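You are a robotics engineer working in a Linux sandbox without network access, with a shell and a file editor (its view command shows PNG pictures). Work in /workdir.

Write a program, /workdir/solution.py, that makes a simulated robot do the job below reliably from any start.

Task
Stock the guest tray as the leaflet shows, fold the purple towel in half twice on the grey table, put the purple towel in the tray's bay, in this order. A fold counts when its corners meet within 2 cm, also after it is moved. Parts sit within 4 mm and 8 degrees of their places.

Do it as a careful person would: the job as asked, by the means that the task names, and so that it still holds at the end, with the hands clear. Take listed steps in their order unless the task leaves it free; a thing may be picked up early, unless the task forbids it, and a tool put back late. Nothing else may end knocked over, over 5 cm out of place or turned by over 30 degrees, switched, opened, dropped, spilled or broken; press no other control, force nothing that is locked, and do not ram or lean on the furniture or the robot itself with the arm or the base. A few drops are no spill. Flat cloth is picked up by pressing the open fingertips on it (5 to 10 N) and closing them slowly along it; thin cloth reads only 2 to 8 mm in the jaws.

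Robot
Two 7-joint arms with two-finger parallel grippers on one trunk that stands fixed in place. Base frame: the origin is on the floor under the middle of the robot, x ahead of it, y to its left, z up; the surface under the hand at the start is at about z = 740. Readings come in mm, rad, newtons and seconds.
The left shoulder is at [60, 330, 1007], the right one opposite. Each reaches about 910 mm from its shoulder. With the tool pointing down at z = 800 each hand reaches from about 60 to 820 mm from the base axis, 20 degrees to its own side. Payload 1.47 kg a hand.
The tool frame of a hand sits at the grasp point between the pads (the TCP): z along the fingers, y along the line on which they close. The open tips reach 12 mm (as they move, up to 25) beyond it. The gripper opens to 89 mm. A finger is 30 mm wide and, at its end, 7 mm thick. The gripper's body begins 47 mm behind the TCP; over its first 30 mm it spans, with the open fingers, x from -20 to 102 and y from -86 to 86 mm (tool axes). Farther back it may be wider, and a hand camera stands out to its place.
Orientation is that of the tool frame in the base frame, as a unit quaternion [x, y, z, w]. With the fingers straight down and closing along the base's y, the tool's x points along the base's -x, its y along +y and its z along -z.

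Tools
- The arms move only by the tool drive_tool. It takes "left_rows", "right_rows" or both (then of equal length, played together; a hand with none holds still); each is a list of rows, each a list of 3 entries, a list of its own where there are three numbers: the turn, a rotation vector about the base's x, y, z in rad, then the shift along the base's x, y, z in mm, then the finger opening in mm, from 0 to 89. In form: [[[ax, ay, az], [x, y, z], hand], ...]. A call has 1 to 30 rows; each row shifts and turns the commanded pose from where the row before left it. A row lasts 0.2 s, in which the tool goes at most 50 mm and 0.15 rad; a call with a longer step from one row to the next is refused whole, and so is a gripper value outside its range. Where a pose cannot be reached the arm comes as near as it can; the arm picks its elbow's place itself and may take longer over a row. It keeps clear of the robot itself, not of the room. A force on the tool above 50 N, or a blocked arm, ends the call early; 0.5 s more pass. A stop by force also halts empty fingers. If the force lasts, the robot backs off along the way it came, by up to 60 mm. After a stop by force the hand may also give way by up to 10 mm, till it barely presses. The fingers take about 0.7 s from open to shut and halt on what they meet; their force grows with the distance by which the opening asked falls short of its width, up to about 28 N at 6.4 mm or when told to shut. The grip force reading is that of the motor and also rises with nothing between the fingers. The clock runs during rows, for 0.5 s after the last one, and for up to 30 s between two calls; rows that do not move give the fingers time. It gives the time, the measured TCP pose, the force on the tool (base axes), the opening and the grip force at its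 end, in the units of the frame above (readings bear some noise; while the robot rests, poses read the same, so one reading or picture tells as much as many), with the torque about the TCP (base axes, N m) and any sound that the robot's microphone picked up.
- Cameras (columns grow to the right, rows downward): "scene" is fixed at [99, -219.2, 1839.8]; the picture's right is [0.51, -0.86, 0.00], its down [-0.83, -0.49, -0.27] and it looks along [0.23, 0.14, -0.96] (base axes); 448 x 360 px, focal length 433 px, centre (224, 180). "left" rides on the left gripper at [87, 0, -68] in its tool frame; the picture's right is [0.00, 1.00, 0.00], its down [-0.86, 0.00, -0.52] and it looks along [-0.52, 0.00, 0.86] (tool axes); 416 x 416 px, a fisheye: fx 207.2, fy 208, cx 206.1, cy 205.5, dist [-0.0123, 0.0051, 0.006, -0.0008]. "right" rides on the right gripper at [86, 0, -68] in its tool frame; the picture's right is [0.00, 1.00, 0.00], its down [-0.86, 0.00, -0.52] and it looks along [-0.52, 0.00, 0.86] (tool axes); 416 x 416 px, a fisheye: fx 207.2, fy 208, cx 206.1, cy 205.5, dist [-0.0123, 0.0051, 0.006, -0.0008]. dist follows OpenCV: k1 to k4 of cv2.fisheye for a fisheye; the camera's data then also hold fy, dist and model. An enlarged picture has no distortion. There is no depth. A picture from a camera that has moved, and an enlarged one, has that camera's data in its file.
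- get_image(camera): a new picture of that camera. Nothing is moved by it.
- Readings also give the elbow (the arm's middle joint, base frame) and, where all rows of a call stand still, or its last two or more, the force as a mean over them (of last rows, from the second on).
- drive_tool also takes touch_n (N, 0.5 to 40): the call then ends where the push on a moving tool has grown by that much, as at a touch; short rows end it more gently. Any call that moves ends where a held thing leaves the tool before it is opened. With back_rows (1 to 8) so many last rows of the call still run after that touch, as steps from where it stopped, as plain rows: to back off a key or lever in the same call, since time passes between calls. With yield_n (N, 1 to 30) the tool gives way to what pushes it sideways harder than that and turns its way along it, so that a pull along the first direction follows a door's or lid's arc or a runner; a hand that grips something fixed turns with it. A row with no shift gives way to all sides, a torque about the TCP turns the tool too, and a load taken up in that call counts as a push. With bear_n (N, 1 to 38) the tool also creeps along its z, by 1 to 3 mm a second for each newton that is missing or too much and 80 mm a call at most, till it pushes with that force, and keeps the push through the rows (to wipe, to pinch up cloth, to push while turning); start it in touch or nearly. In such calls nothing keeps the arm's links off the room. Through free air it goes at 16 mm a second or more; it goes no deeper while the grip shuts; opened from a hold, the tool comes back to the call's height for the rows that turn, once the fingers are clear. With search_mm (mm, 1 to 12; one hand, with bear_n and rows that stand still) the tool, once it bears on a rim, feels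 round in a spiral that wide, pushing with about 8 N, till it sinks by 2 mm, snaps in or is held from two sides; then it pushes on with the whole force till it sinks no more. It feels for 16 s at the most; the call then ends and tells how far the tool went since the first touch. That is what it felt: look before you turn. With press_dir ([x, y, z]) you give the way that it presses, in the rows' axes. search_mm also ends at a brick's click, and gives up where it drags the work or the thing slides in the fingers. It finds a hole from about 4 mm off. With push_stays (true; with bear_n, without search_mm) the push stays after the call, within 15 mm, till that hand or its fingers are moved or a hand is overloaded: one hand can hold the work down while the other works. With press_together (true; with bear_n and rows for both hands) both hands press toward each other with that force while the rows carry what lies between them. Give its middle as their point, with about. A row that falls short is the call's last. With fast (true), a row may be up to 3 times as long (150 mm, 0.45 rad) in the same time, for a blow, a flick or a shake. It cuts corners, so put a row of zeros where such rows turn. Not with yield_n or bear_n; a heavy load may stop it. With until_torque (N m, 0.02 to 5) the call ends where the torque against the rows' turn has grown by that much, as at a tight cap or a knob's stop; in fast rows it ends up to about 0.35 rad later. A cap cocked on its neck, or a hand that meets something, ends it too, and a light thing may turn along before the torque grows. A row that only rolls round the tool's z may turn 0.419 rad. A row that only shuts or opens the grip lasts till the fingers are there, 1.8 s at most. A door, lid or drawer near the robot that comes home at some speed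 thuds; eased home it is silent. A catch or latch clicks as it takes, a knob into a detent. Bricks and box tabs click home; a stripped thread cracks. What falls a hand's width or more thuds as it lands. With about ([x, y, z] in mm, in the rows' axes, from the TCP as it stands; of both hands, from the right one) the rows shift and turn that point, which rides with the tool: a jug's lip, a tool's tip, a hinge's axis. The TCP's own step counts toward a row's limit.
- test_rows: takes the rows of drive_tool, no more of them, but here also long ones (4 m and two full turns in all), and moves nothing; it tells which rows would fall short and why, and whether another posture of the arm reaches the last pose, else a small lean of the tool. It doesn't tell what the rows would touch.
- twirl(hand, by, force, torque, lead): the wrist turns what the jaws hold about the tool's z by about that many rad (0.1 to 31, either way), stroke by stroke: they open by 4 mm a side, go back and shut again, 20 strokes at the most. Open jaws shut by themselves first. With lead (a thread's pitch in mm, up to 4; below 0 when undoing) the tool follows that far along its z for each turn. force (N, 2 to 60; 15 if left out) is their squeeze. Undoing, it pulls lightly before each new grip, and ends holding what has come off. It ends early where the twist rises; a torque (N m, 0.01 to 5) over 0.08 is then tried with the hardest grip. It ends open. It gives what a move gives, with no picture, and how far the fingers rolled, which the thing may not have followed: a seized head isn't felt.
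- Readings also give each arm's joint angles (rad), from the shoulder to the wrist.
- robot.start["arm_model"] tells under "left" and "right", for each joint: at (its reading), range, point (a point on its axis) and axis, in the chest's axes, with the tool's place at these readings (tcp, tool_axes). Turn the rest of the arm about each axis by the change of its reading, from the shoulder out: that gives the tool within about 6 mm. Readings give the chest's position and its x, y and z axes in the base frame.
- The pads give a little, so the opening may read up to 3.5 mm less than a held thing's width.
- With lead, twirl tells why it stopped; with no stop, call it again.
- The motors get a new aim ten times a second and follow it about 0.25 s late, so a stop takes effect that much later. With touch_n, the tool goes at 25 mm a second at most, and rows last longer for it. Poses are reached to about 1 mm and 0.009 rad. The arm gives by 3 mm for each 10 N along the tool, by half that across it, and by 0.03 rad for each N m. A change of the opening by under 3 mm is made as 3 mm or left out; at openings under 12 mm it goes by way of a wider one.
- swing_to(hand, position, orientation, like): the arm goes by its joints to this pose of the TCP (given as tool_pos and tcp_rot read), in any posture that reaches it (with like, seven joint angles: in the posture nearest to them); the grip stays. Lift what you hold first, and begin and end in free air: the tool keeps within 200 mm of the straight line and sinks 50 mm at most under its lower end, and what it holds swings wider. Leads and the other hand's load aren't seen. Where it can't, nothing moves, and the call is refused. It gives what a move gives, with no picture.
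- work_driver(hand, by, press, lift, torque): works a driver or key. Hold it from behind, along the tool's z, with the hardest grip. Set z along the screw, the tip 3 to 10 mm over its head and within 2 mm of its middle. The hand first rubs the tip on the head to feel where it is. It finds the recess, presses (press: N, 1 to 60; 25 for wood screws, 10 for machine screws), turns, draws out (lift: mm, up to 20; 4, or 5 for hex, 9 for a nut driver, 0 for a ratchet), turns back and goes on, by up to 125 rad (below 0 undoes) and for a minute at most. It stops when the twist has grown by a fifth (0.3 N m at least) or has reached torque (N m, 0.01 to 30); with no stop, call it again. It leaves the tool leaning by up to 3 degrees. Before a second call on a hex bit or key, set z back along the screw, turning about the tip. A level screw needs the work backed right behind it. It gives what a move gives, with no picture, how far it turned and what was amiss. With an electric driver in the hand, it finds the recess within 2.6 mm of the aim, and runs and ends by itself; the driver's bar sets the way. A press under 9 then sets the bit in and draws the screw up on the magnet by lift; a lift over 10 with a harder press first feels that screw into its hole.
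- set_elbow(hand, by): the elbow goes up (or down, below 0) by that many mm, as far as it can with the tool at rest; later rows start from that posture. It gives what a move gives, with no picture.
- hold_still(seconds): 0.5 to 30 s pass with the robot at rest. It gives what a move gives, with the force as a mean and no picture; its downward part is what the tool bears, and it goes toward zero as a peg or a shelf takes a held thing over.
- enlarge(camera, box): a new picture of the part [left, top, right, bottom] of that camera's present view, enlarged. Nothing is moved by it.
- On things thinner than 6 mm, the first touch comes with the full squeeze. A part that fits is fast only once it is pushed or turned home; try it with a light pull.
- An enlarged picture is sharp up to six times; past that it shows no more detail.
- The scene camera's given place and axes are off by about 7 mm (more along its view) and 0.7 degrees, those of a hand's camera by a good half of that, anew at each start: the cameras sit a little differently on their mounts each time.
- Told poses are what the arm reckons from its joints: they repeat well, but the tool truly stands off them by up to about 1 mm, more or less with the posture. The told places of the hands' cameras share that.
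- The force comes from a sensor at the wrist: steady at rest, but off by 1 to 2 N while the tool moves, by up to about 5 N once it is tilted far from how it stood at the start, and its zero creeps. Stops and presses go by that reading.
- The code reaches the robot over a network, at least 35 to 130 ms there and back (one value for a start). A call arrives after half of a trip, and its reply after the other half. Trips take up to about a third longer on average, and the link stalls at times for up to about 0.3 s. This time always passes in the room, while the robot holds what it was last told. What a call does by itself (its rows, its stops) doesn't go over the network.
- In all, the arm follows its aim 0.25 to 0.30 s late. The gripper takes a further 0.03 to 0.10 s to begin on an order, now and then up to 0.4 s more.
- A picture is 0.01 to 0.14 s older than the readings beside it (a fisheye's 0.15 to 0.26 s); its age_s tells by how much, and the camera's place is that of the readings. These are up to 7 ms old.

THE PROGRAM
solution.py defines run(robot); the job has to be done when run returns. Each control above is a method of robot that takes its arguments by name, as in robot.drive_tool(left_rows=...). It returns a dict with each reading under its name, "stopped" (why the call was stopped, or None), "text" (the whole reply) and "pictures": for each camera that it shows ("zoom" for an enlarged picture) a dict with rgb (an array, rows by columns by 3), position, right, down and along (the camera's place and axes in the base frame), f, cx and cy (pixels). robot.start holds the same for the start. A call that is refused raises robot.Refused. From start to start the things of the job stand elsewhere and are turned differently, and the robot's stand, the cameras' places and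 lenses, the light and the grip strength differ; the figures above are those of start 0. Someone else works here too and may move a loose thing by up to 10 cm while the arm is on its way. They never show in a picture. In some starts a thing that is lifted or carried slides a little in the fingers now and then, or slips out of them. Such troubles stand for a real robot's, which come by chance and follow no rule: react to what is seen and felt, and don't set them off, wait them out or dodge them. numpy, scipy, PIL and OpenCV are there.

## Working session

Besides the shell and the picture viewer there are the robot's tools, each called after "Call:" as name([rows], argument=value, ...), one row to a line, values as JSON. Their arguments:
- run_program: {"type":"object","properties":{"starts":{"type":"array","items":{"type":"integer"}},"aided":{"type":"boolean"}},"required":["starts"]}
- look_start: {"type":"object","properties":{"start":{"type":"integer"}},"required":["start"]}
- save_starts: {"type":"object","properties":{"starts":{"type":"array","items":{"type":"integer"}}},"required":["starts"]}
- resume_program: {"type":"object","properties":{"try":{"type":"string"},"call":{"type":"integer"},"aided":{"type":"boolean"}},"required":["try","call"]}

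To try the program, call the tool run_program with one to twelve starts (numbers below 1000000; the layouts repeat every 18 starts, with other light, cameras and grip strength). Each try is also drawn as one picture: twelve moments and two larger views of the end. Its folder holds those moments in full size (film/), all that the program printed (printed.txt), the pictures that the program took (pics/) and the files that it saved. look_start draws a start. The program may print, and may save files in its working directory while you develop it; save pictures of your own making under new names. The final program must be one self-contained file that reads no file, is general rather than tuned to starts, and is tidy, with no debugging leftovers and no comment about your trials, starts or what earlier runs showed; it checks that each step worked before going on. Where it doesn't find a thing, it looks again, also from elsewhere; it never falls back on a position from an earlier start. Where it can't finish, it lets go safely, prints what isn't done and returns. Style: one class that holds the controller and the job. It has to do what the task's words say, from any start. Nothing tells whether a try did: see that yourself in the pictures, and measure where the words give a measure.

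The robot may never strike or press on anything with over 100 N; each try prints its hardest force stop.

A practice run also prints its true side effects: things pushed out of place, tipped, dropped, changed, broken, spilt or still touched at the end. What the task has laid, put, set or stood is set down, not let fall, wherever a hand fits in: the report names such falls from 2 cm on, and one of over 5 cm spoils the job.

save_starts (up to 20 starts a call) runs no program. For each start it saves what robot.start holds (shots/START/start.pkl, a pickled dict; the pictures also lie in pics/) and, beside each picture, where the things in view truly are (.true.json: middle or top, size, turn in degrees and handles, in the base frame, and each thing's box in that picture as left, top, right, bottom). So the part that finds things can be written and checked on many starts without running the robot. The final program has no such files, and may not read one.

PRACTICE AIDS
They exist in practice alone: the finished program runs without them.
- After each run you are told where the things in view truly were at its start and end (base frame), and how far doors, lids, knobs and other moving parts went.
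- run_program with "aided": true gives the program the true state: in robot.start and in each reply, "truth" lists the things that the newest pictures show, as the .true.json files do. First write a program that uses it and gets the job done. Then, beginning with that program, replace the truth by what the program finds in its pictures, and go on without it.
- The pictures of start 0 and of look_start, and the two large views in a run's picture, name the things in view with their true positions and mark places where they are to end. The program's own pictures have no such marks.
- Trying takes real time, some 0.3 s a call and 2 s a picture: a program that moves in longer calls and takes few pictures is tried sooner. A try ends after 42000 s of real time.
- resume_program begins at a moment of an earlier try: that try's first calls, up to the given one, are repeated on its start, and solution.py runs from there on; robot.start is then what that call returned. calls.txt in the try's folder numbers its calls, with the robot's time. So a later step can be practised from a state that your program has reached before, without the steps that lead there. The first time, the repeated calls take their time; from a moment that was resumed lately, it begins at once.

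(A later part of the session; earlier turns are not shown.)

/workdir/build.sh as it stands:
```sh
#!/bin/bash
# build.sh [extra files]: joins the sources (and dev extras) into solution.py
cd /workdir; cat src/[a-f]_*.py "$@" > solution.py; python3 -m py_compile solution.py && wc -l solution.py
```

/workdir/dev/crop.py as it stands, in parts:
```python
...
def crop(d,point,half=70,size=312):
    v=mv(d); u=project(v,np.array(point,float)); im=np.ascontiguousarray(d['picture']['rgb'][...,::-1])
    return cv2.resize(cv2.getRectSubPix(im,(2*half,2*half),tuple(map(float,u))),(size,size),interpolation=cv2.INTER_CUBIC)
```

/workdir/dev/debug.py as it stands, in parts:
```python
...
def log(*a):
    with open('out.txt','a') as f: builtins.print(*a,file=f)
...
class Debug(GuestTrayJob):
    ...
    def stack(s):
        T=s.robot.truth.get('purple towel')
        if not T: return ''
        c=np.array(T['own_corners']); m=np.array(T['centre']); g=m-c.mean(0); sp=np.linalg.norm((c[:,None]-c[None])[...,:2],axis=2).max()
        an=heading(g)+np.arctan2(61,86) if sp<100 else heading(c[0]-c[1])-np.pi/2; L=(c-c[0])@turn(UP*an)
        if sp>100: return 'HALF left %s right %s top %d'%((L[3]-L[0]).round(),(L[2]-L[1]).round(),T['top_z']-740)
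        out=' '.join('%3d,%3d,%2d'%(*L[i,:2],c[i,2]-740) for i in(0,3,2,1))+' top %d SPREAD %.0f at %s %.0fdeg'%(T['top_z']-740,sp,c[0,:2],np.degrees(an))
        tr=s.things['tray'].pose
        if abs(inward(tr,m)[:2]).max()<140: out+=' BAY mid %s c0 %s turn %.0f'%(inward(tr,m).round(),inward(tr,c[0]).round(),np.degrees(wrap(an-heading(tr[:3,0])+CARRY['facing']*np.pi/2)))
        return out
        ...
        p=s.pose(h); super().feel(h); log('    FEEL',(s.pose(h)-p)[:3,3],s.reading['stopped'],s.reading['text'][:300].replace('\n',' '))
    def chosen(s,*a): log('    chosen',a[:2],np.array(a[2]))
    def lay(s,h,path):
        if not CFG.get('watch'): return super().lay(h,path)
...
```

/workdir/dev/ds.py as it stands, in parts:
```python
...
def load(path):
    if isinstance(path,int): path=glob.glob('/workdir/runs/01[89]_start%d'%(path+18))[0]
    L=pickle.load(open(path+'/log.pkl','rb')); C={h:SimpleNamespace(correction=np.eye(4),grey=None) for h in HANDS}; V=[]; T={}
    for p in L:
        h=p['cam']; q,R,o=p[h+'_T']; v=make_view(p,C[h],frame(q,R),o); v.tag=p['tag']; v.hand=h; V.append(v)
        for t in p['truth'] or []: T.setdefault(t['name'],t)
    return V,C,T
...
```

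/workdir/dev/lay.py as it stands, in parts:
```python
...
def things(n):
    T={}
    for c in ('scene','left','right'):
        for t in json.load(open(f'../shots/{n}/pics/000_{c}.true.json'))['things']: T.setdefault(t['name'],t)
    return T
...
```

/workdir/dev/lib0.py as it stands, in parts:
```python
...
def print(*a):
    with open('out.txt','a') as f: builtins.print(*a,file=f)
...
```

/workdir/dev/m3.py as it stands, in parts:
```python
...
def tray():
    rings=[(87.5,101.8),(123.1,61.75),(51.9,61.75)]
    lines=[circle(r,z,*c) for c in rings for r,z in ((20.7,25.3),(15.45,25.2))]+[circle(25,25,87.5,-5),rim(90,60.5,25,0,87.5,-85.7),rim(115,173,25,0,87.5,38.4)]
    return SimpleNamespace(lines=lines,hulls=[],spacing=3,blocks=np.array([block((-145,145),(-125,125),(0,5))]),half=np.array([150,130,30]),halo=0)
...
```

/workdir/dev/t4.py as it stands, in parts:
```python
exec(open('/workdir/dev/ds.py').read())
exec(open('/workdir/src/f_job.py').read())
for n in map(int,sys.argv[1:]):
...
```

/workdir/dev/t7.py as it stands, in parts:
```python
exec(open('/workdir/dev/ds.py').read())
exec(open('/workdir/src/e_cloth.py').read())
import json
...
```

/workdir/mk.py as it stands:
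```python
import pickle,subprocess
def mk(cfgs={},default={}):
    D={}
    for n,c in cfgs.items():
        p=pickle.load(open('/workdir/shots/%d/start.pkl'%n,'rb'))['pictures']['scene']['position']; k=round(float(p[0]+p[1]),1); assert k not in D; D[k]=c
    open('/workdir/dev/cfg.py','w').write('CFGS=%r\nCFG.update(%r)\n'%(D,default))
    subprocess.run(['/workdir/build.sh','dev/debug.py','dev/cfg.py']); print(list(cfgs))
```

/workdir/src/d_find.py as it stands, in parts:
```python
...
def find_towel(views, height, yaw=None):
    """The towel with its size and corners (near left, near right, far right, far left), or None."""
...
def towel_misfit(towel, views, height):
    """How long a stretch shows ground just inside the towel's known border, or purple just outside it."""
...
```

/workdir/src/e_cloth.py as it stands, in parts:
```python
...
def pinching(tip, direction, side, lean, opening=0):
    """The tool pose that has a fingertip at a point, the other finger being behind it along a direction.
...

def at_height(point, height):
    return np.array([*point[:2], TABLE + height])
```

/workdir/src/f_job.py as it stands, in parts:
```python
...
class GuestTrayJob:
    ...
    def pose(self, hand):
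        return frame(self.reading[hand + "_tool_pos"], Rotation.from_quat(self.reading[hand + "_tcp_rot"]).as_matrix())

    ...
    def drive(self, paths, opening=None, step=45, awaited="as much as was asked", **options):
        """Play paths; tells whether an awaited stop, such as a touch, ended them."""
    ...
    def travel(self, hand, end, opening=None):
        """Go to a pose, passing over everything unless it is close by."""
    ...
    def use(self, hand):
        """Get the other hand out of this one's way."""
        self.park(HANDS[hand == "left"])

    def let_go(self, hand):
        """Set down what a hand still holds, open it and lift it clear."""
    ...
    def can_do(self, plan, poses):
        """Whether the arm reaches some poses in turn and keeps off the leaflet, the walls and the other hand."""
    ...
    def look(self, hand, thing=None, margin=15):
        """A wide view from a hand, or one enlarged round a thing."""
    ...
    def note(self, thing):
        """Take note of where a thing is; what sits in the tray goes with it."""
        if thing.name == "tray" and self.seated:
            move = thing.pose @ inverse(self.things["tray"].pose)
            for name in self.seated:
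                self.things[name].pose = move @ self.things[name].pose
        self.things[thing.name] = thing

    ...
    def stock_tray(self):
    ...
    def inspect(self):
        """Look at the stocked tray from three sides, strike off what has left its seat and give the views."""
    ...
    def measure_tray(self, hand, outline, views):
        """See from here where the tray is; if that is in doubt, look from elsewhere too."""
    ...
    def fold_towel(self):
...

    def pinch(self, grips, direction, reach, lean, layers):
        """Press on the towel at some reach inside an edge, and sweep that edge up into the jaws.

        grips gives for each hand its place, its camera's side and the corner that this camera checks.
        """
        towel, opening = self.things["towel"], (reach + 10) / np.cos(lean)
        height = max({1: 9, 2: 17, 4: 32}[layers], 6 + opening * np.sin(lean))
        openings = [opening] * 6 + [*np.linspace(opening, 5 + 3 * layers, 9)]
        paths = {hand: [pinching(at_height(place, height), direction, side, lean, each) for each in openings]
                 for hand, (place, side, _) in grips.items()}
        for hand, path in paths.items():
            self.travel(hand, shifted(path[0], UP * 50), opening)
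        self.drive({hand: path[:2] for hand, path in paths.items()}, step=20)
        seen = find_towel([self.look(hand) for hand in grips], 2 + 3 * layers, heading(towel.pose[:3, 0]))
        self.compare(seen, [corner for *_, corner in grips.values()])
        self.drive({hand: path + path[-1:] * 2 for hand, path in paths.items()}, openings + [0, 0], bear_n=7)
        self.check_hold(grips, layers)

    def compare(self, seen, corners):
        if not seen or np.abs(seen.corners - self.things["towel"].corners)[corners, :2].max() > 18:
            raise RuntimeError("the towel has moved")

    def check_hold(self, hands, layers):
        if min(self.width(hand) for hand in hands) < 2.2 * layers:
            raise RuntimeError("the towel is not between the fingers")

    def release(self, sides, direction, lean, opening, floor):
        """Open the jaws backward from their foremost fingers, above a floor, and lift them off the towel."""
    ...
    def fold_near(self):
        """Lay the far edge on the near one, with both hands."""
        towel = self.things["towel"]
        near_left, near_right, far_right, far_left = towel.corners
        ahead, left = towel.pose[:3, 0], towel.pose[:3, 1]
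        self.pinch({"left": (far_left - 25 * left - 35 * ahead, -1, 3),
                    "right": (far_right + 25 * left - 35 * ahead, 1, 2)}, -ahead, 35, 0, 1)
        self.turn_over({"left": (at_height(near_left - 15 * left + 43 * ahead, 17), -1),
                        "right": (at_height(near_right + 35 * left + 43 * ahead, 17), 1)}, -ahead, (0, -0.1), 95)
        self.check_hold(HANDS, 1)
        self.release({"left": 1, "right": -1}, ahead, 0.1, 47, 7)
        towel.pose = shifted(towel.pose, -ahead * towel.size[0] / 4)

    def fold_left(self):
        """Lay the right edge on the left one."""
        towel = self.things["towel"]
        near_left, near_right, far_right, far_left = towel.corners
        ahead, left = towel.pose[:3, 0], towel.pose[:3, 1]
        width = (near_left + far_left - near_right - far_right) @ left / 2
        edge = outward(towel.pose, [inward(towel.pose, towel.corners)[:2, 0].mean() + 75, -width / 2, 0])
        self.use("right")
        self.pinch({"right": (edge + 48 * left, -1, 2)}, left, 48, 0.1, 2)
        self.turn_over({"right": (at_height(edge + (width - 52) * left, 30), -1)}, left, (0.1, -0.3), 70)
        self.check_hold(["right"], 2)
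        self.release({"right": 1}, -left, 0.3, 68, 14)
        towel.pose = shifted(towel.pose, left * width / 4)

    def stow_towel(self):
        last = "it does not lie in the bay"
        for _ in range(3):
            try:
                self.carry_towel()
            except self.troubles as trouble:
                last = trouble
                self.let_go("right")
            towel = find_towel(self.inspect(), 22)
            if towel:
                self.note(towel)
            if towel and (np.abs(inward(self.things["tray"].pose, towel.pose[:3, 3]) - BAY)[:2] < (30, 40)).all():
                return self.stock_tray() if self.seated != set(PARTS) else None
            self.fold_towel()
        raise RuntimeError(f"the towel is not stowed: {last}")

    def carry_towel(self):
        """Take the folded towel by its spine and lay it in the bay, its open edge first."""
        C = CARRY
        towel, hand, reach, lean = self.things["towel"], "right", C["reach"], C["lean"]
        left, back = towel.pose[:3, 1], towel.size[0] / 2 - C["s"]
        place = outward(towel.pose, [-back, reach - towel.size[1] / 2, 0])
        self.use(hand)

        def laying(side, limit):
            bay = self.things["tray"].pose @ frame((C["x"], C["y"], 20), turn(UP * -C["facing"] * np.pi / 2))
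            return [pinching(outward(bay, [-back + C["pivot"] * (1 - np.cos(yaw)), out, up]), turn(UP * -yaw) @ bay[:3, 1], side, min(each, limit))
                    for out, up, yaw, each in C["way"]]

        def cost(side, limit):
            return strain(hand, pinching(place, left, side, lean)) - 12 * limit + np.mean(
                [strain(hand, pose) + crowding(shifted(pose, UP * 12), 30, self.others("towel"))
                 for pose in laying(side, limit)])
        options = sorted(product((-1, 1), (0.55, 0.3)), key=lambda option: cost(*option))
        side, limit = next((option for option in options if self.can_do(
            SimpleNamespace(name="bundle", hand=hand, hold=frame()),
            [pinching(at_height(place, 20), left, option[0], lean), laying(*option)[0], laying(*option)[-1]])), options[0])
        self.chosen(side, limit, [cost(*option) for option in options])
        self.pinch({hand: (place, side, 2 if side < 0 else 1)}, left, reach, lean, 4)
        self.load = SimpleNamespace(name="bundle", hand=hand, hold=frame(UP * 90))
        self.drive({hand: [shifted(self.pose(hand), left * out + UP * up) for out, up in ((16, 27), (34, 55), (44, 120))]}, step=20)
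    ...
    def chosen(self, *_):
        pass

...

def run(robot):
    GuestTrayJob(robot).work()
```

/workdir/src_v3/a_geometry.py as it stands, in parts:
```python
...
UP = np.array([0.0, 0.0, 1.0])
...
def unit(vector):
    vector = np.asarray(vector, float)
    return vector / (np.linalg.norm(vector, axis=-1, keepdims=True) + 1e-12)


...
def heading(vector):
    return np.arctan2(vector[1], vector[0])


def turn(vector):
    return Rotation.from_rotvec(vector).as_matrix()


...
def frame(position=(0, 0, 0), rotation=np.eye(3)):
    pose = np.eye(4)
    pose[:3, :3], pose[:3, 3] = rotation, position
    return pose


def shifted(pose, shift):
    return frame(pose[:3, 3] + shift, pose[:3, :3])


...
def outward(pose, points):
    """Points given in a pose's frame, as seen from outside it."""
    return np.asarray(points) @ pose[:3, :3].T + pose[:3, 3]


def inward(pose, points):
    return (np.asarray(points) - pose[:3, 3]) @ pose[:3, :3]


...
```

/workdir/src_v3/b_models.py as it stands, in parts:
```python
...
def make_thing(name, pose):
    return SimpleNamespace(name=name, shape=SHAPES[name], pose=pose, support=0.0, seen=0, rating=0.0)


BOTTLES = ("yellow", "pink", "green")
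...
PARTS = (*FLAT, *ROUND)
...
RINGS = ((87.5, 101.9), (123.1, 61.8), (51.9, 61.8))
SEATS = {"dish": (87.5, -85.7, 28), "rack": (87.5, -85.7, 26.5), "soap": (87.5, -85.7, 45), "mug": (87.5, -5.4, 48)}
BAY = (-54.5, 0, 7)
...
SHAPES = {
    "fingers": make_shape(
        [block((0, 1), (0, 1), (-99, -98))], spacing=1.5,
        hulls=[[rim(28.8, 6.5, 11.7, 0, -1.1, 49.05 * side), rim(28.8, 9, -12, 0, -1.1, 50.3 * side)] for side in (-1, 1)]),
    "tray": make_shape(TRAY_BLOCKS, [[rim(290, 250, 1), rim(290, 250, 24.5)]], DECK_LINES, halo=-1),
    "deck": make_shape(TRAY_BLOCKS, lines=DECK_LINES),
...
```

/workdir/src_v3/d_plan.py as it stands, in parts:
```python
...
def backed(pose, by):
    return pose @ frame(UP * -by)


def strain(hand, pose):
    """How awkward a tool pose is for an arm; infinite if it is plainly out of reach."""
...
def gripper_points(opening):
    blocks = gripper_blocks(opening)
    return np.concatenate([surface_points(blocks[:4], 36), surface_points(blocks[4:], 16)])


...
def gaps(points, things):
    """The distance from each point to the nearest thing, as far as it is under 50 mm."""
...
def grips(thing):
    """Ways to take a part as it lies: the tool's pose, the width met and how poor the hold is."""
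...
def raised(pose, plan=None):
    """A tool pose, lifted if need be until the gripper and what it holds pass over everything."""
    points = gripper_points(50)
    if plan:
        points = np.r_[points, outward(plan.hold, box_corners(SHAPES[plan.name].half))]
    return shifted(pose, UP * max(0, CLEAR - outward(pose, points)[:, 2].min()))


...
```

```bash
cd /workdir && python3 - <<'E'
import re
p='src/f_job.py'; s=open(p).read()
a=s.index('    def pinch(self'); b=s.index('    def check_hold(self')
s=s[:a]+'''    def pinch(self, grips, direction, reach, lean, layers):
        """Press on the towel at some reach inside an edge, and sweep that edge up into the jaws.

        grips gives for each hand its place and its camera's side.
        """
        opening = (reach + 10) / np.cos(lean)
        height = max(THICKNESS[layers], 6 + opening * np.sin(lean))
        openings = [opening] * 6 + [*np.linspace(opening, 5 + 3 * layers, 9)]
        paths = {hand: [pinching(at_height(place, height), direction, side, lean, each) for each in openings]
                 for hand, (place, side) in grips.items()}
        for hand, path in paths.items():
            self.travel(hand, shifted(path[0], UP * 50), opening)
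        self.drive({hand: path[:2] for hand, path in paths.items()}, step=20)
        views = [self.look(hand) for hand in grips]
        if towel_misfit(self.things["towel"], views, THICKNESS[layers] + 5) > 40 + 60 * len(views):
            raise RuntimeError("the towel has moved")
        self.drive({hand: path + path[-1:] * 2 for hand, path in paths.items()}, openings + [0, 0], bear_n=7)
        self.check_hold(grips, layers)

'''+s[b:]
s=s.replace('35 * ahead, -1, 3),','35 * ahead, -1),').replace('35 * ahead, 1, 2)}','35 * ahead, 1)}').replace('(edge + 48 * left, -1, 2)','(edge + 48 * left, -1)')
s=s.replace('at_height(edge + (width - 52) * left, 30)','at_height(edge + (width - 49) * left - 3 * ahead, 30)')
a=s.index('    def stow_towel(self'); b=s.index('def run(robot)')
s=s[:a]+'''    def stow_towel(self):
        last = "it does not lie in the bay"
        for _ in range(3):
            try:
                self.carry_towel()
            except self.troubles as trouble:
                last = trouble
                self.let_go("right")
            towel = find_towel(self.inspect(), 22)
            off = np.abs(inward(self.things["tray"].pose, towel.pose[:3, 3]) - BAY)[:2] if towel else np.inf
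            if np.all(off < (45, 55)):
                self.note(towel)
                return self.stock_tray() if self.seated != set(PARTS) else None
            if np.all(off < 110):
                break
            self.fold_towel()
        raise RuntimeError(f"the towel is not stowed: {last}")

    def carry_towel(self):
        """Take the folded towel by its spine, near the corners, and draw it into the bay over the outer wall."""
        towel, hand, reach, lean = self.things["towel"], "right", CARRY["reach"], CARRY["lean"]
        left, place = towel.pose[:3, 1], outward(towel.pose, [*((CARRY["s"], reach) - towel.size / 2), 0])
        bundle = SimpleNamespace(name="bundle", hand=hand, hold=frame(UP * 90))
        self.use(hand)

        def poses(side):
            return [pinching(at_height(place, 30), left, side, lean), *laying(self.things["tray"], side)]
        sides = sorted((-1, 1), key=lambda side: sum(strain(hand, pose) for pose in poses(side)))
        side = next((side for side in sides if self.can_do(bundle, [*poses(side)[:2], poses(side)[-1]])), sides[0])
        self.pinch({hand: (place, side)}, left, reach, lean, 4)
        self.load = bundle
        self.drive({hand: [shifted(self.pose(hand), left * out + UP * up) for out, up in LIFTING]}, step=20)
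        self.travel(hand, raised(laying(self.things["tray"], side)[0], bundle))
        self.check_hold([hand], 4)
        self.measure_tray(hand, "tray", [])
        self.lay(hand, laying(self.things["tray"], side))
        self.release({hand: side}, unit(np.cross(self.pose(hand)[:3, 0], UP)) * side, CARRY["last"], CARRY["open"], 8)

    def lay(self, hand, path):
        self.drive({hand: path}, step=20)


'''+s[b:]
open(p,'w').write(s)
p='src/e_cloth.py'; s=open(p).read()
s=re.sub(r'CARRY = .*\n','''# How high the towel may lie, by its number of layers.
THICKNESS = {1: 9, 2: 17, 4: 32}
# Steps toward its open edge and upward that lift the folded towel without dragging it.
LIFTING = ((16, 27), (34, 55), (44, 120))
CARRY = dict(s=31, reach=64, lean=0.25, last=0.15, open=60,
             way=((-152, -10, 140, 0.55), (-152, -10, 82, 0.55), (-118, -20, 72, 0.45), (-88, -32, 55, 0.3), (-63, -45, 35, 0.2), (-47, -54, 23, 0.15)))
''',s,flags=re.M)
s=s.replace('def at_height','''def laying(tray, side):
    """Tool poses that draw the hanging towel over the tray's outer wall, which combs its layers out straight."""
    return [pinching(outward(tray.pose, tip), tray.pose[:3, :3] @ turn(UP * -yaw) @ [-1, 0, 0], side, CARRY["last"])
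            for *tip, yaw in CARRY["way"]]


def at_height''')
open(p,'w').write(s)
p='dev/debug.py'; s=open(p).read()
s=s.replace("+CARRY['facing']*np.pi/2","-np.pi/2")
a=s.index('    def compare('); b=s.index('    def check_hold'); s=s[:a]+s[b:]
s=s.replace("    def chosen(s,*a): log('    chosen',a[:2],np.array(a[2]))\n","")
s=s.replace("CFG={}\n","CFG={}\n_tm=towel_misfit\ndef towel_misfit(*a):\n    r=_tm(*a); log('    stretch %.0f'%r); return r\n")
open(p,'w').write(s)
E
cat > dev/t13.py <<'E'
exec(open('/workdir/dev/crop.py').read()); exec(open('/workdir/src/e_cloth.py').read())
for n in range(18):
    W=pickle.load(open('dev/world%d.pkl'%n,'rb'))
    if n==0: print(type(W),list(W)[:20])
    P=W if isinstance(W,dict) else W[0]
    T={k:make_thing(k,p) for k,p in P.items() if k in SHAPES}; tray=T['tray']
    for k,pl in {**SEATS,**{b:(*r,48) for b,r in zip(BOTTLES,RINGS)}}.items(): T[k].pose=tray.pose@frame(pl)
    o='%2d yaw %4.0f'%(n,np.degrees(heading(tray.pose[:3,0])))
    for side in(-1,1):
        L=laying(tray,side); d=unit(np.cross(L[-1][:3,0],UP))*side
        rel=pinching(backed(L[-1],-25)[:3,3]+d*7+UP*2,d,side,.15,60)
        pts=np.concatenate([outward(shifted(rel,UP*z),gripper_points(60)) for z in range(0,90,10)])
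        o+=' | strain '+' '.join('%.1f'%strain('right',p) for p in (L[0],L[1],L[-1]))+' gap parts %.0f tray %.0f leaflet %.0f'%(gaps(pts,[T[k] for k in PARTS]).min(),gaps(pts,[tray]).min(),min(gaps(outward(p,gripper_points(15)),[T['leaflet']]).min() for p in L))
    o+=' flap gap %.0f'%gaps(outward(tray.pose,[[-205,y,33] for y in(-20,20,60)]),[T['leaflet']]).min()
    print(o,(d@tray.pose[:3,:3]).round(2))
E
OMP_NUM_THREADS=1 python3 dev/t13.py
```

```text
<class 'dict'> ['tray', 'leaflet', 'yellow', 'pink', 'green', 'mug', 'soap', 'dish', 'rack', 'board', 'towel']
 0 yaw   82 | strain inf inf inf gap parts 10 tray 7 leaflet 50 | strain 0.2 0.2 0.2 gap parts 10 tray 7 leaflet 50 flap gap 50 [-0.99  0.15 -0.  ]
 1 yaw   16 | strain 0.8 0.8 1.1 gap parts 10 tray 7 leaflet 50 | strain 0.3 0.3 0.2 gap parts 10 tray 7 leaflet 50 flap gap 50 [-0.99  0.15 -0.  ]
 2 yaw -180 | strain 0.8 0.8 1.0 gap parts 10 tray 7 leaflet 50 | strain 0.3 0.3 0.8 gap parts 10 tray 7 leaflet 48 flap gap 8 [-0.99  0.15 -0.  ]
 3 yaw   61 | strain 1.8 1.8 inf gap parts 10 tray 7 leaflet 50 | strain 0.2 0.2 0.2 gap parts 10 tray 7 leaflet 50 flap gap 50 [-0.99  0.15 -0.  ]
 4 yaw  -95 | strain 0.5 0.5 0.3 gap parts 10 tray 7 leaflet 50 | strain 1.2 1.2 inf gap parts 10 tray 7 leaflet 50 flap gap 50 [-0.99  0.15 -0.  ]
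 5 yaw -174 | strain 0.7 0.7 0.6 gap parts 10 tray 7 leaflet 50 | strain 0.3 0.3 0.5 gap parts 10 tray 7 leaflet 16 flap gap 50 [-0.99  0.15 -0.  ]
 6 yaw  -86 | strain 0.4 0.4 0.2 gap parts 10 tray 7 leaflet 50 | strain 1.9 1.9 inf gap parts 10 tray 7 leaflet 50 flap gap 50 [-0.99  0.15 -0.  ]
 7 yaw   83 | strain inf inf inf gap parts 10 tray 7 leaflet 50 | strain 0.2 0.2 0.2 gap parts 10 tray 7 leaflet 50 flap gap 50 [-0.99  0.15 -0.  ]
 8 yaw  112 | strain inf inf inf gap parts 10 tray 7 leaflet 50 | strain 0.2 0.2 0.2 gap parts 10 tray 7 leaflet 44 flap gap 50 [-0.99  0.15 -0.  ]
 9 yaw -167 | strain 0.5 0.5 0.6 gap parts 10 tray 7 leaflet 50 | strain 0.3 0.3 0.7 gap parts 10 tray 7 leaflet 49 flap gap 28 [-0.99  0.15 -0.  ]
10 yaw   74 | strain inf inf inf gap parts 10 tray 7 leaflet 50 | strain 0.2 0.2 0.2 gap parts 10 tray 7 leaflet 50 flap gap 50 [-0.99  0.15 -0.  ]
11 yaw   92 | strain inf inf inf gap parts 10 tray 7 leaflet 50 | strain 0.2 0.2 0.2 gap parts 10 tray 7 leaflet 50 flap gap 50 [-0.99  0.15 -0.  ]
12 yaw  -85 | strain 0.7 0.7 0.2 gap parts 10 tray 7 leaflet 50 | strain 1.7 1.7 inf gap parts 10 tray 7 leaflet 50 flap gap 50 [-0.99  0.15 -0.  ]
13 yaw   96 | strain inf inf inf gap parts 10 tray 7 leaflet 50 | strain 0.2 0.2 0.2 gap parts 10 tray 7 leaflet 50 flap gap 50 [-0.99  0.15 -0.  ]
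14 yaw -104 | strain 0.6 0.6 0.5 gap parts 10 tray 7 leaflet 50 | strain 1.1 1.1 2.0 gap parts 10 tray 7 leaflet 50 flap gap 50 [-0.99  0.15  0.  ]
15 yaw -104 | strain 0.6 0.6 0.8 gap parts 10 tray 7 leaflet 50 | strain 0.8 0.8 1.6 gap parts 10 tray 7 leaflet 50 flap gap 50 [-0.99  0.15  0.  ]
16 yaw  116 | strain inf inf 1.8 gap parts 10 tray 7 leaflet 50 | strain 0.2 0.2 0.3 gap parts 10 tray 7 leaflet 50 flap gap 50 [-0.99  0.15 -0.  ]
17 yaw    6 | strain 0.5 0.5 0.7 gap parts 10 tray 7 leaflet 50 | strain 0.4 0.4 0.3 gap parts 10 tray 7 leaflet 50 flap gap 50 [-0.99  0.15 -0.  ]
```

```bash
cd /workdir && python3 -c "
from mk import mk; mk({2:dict(offset=3),10:dict(offset=2)})"
```

```text
1659 solution.py
[2, 10]
```

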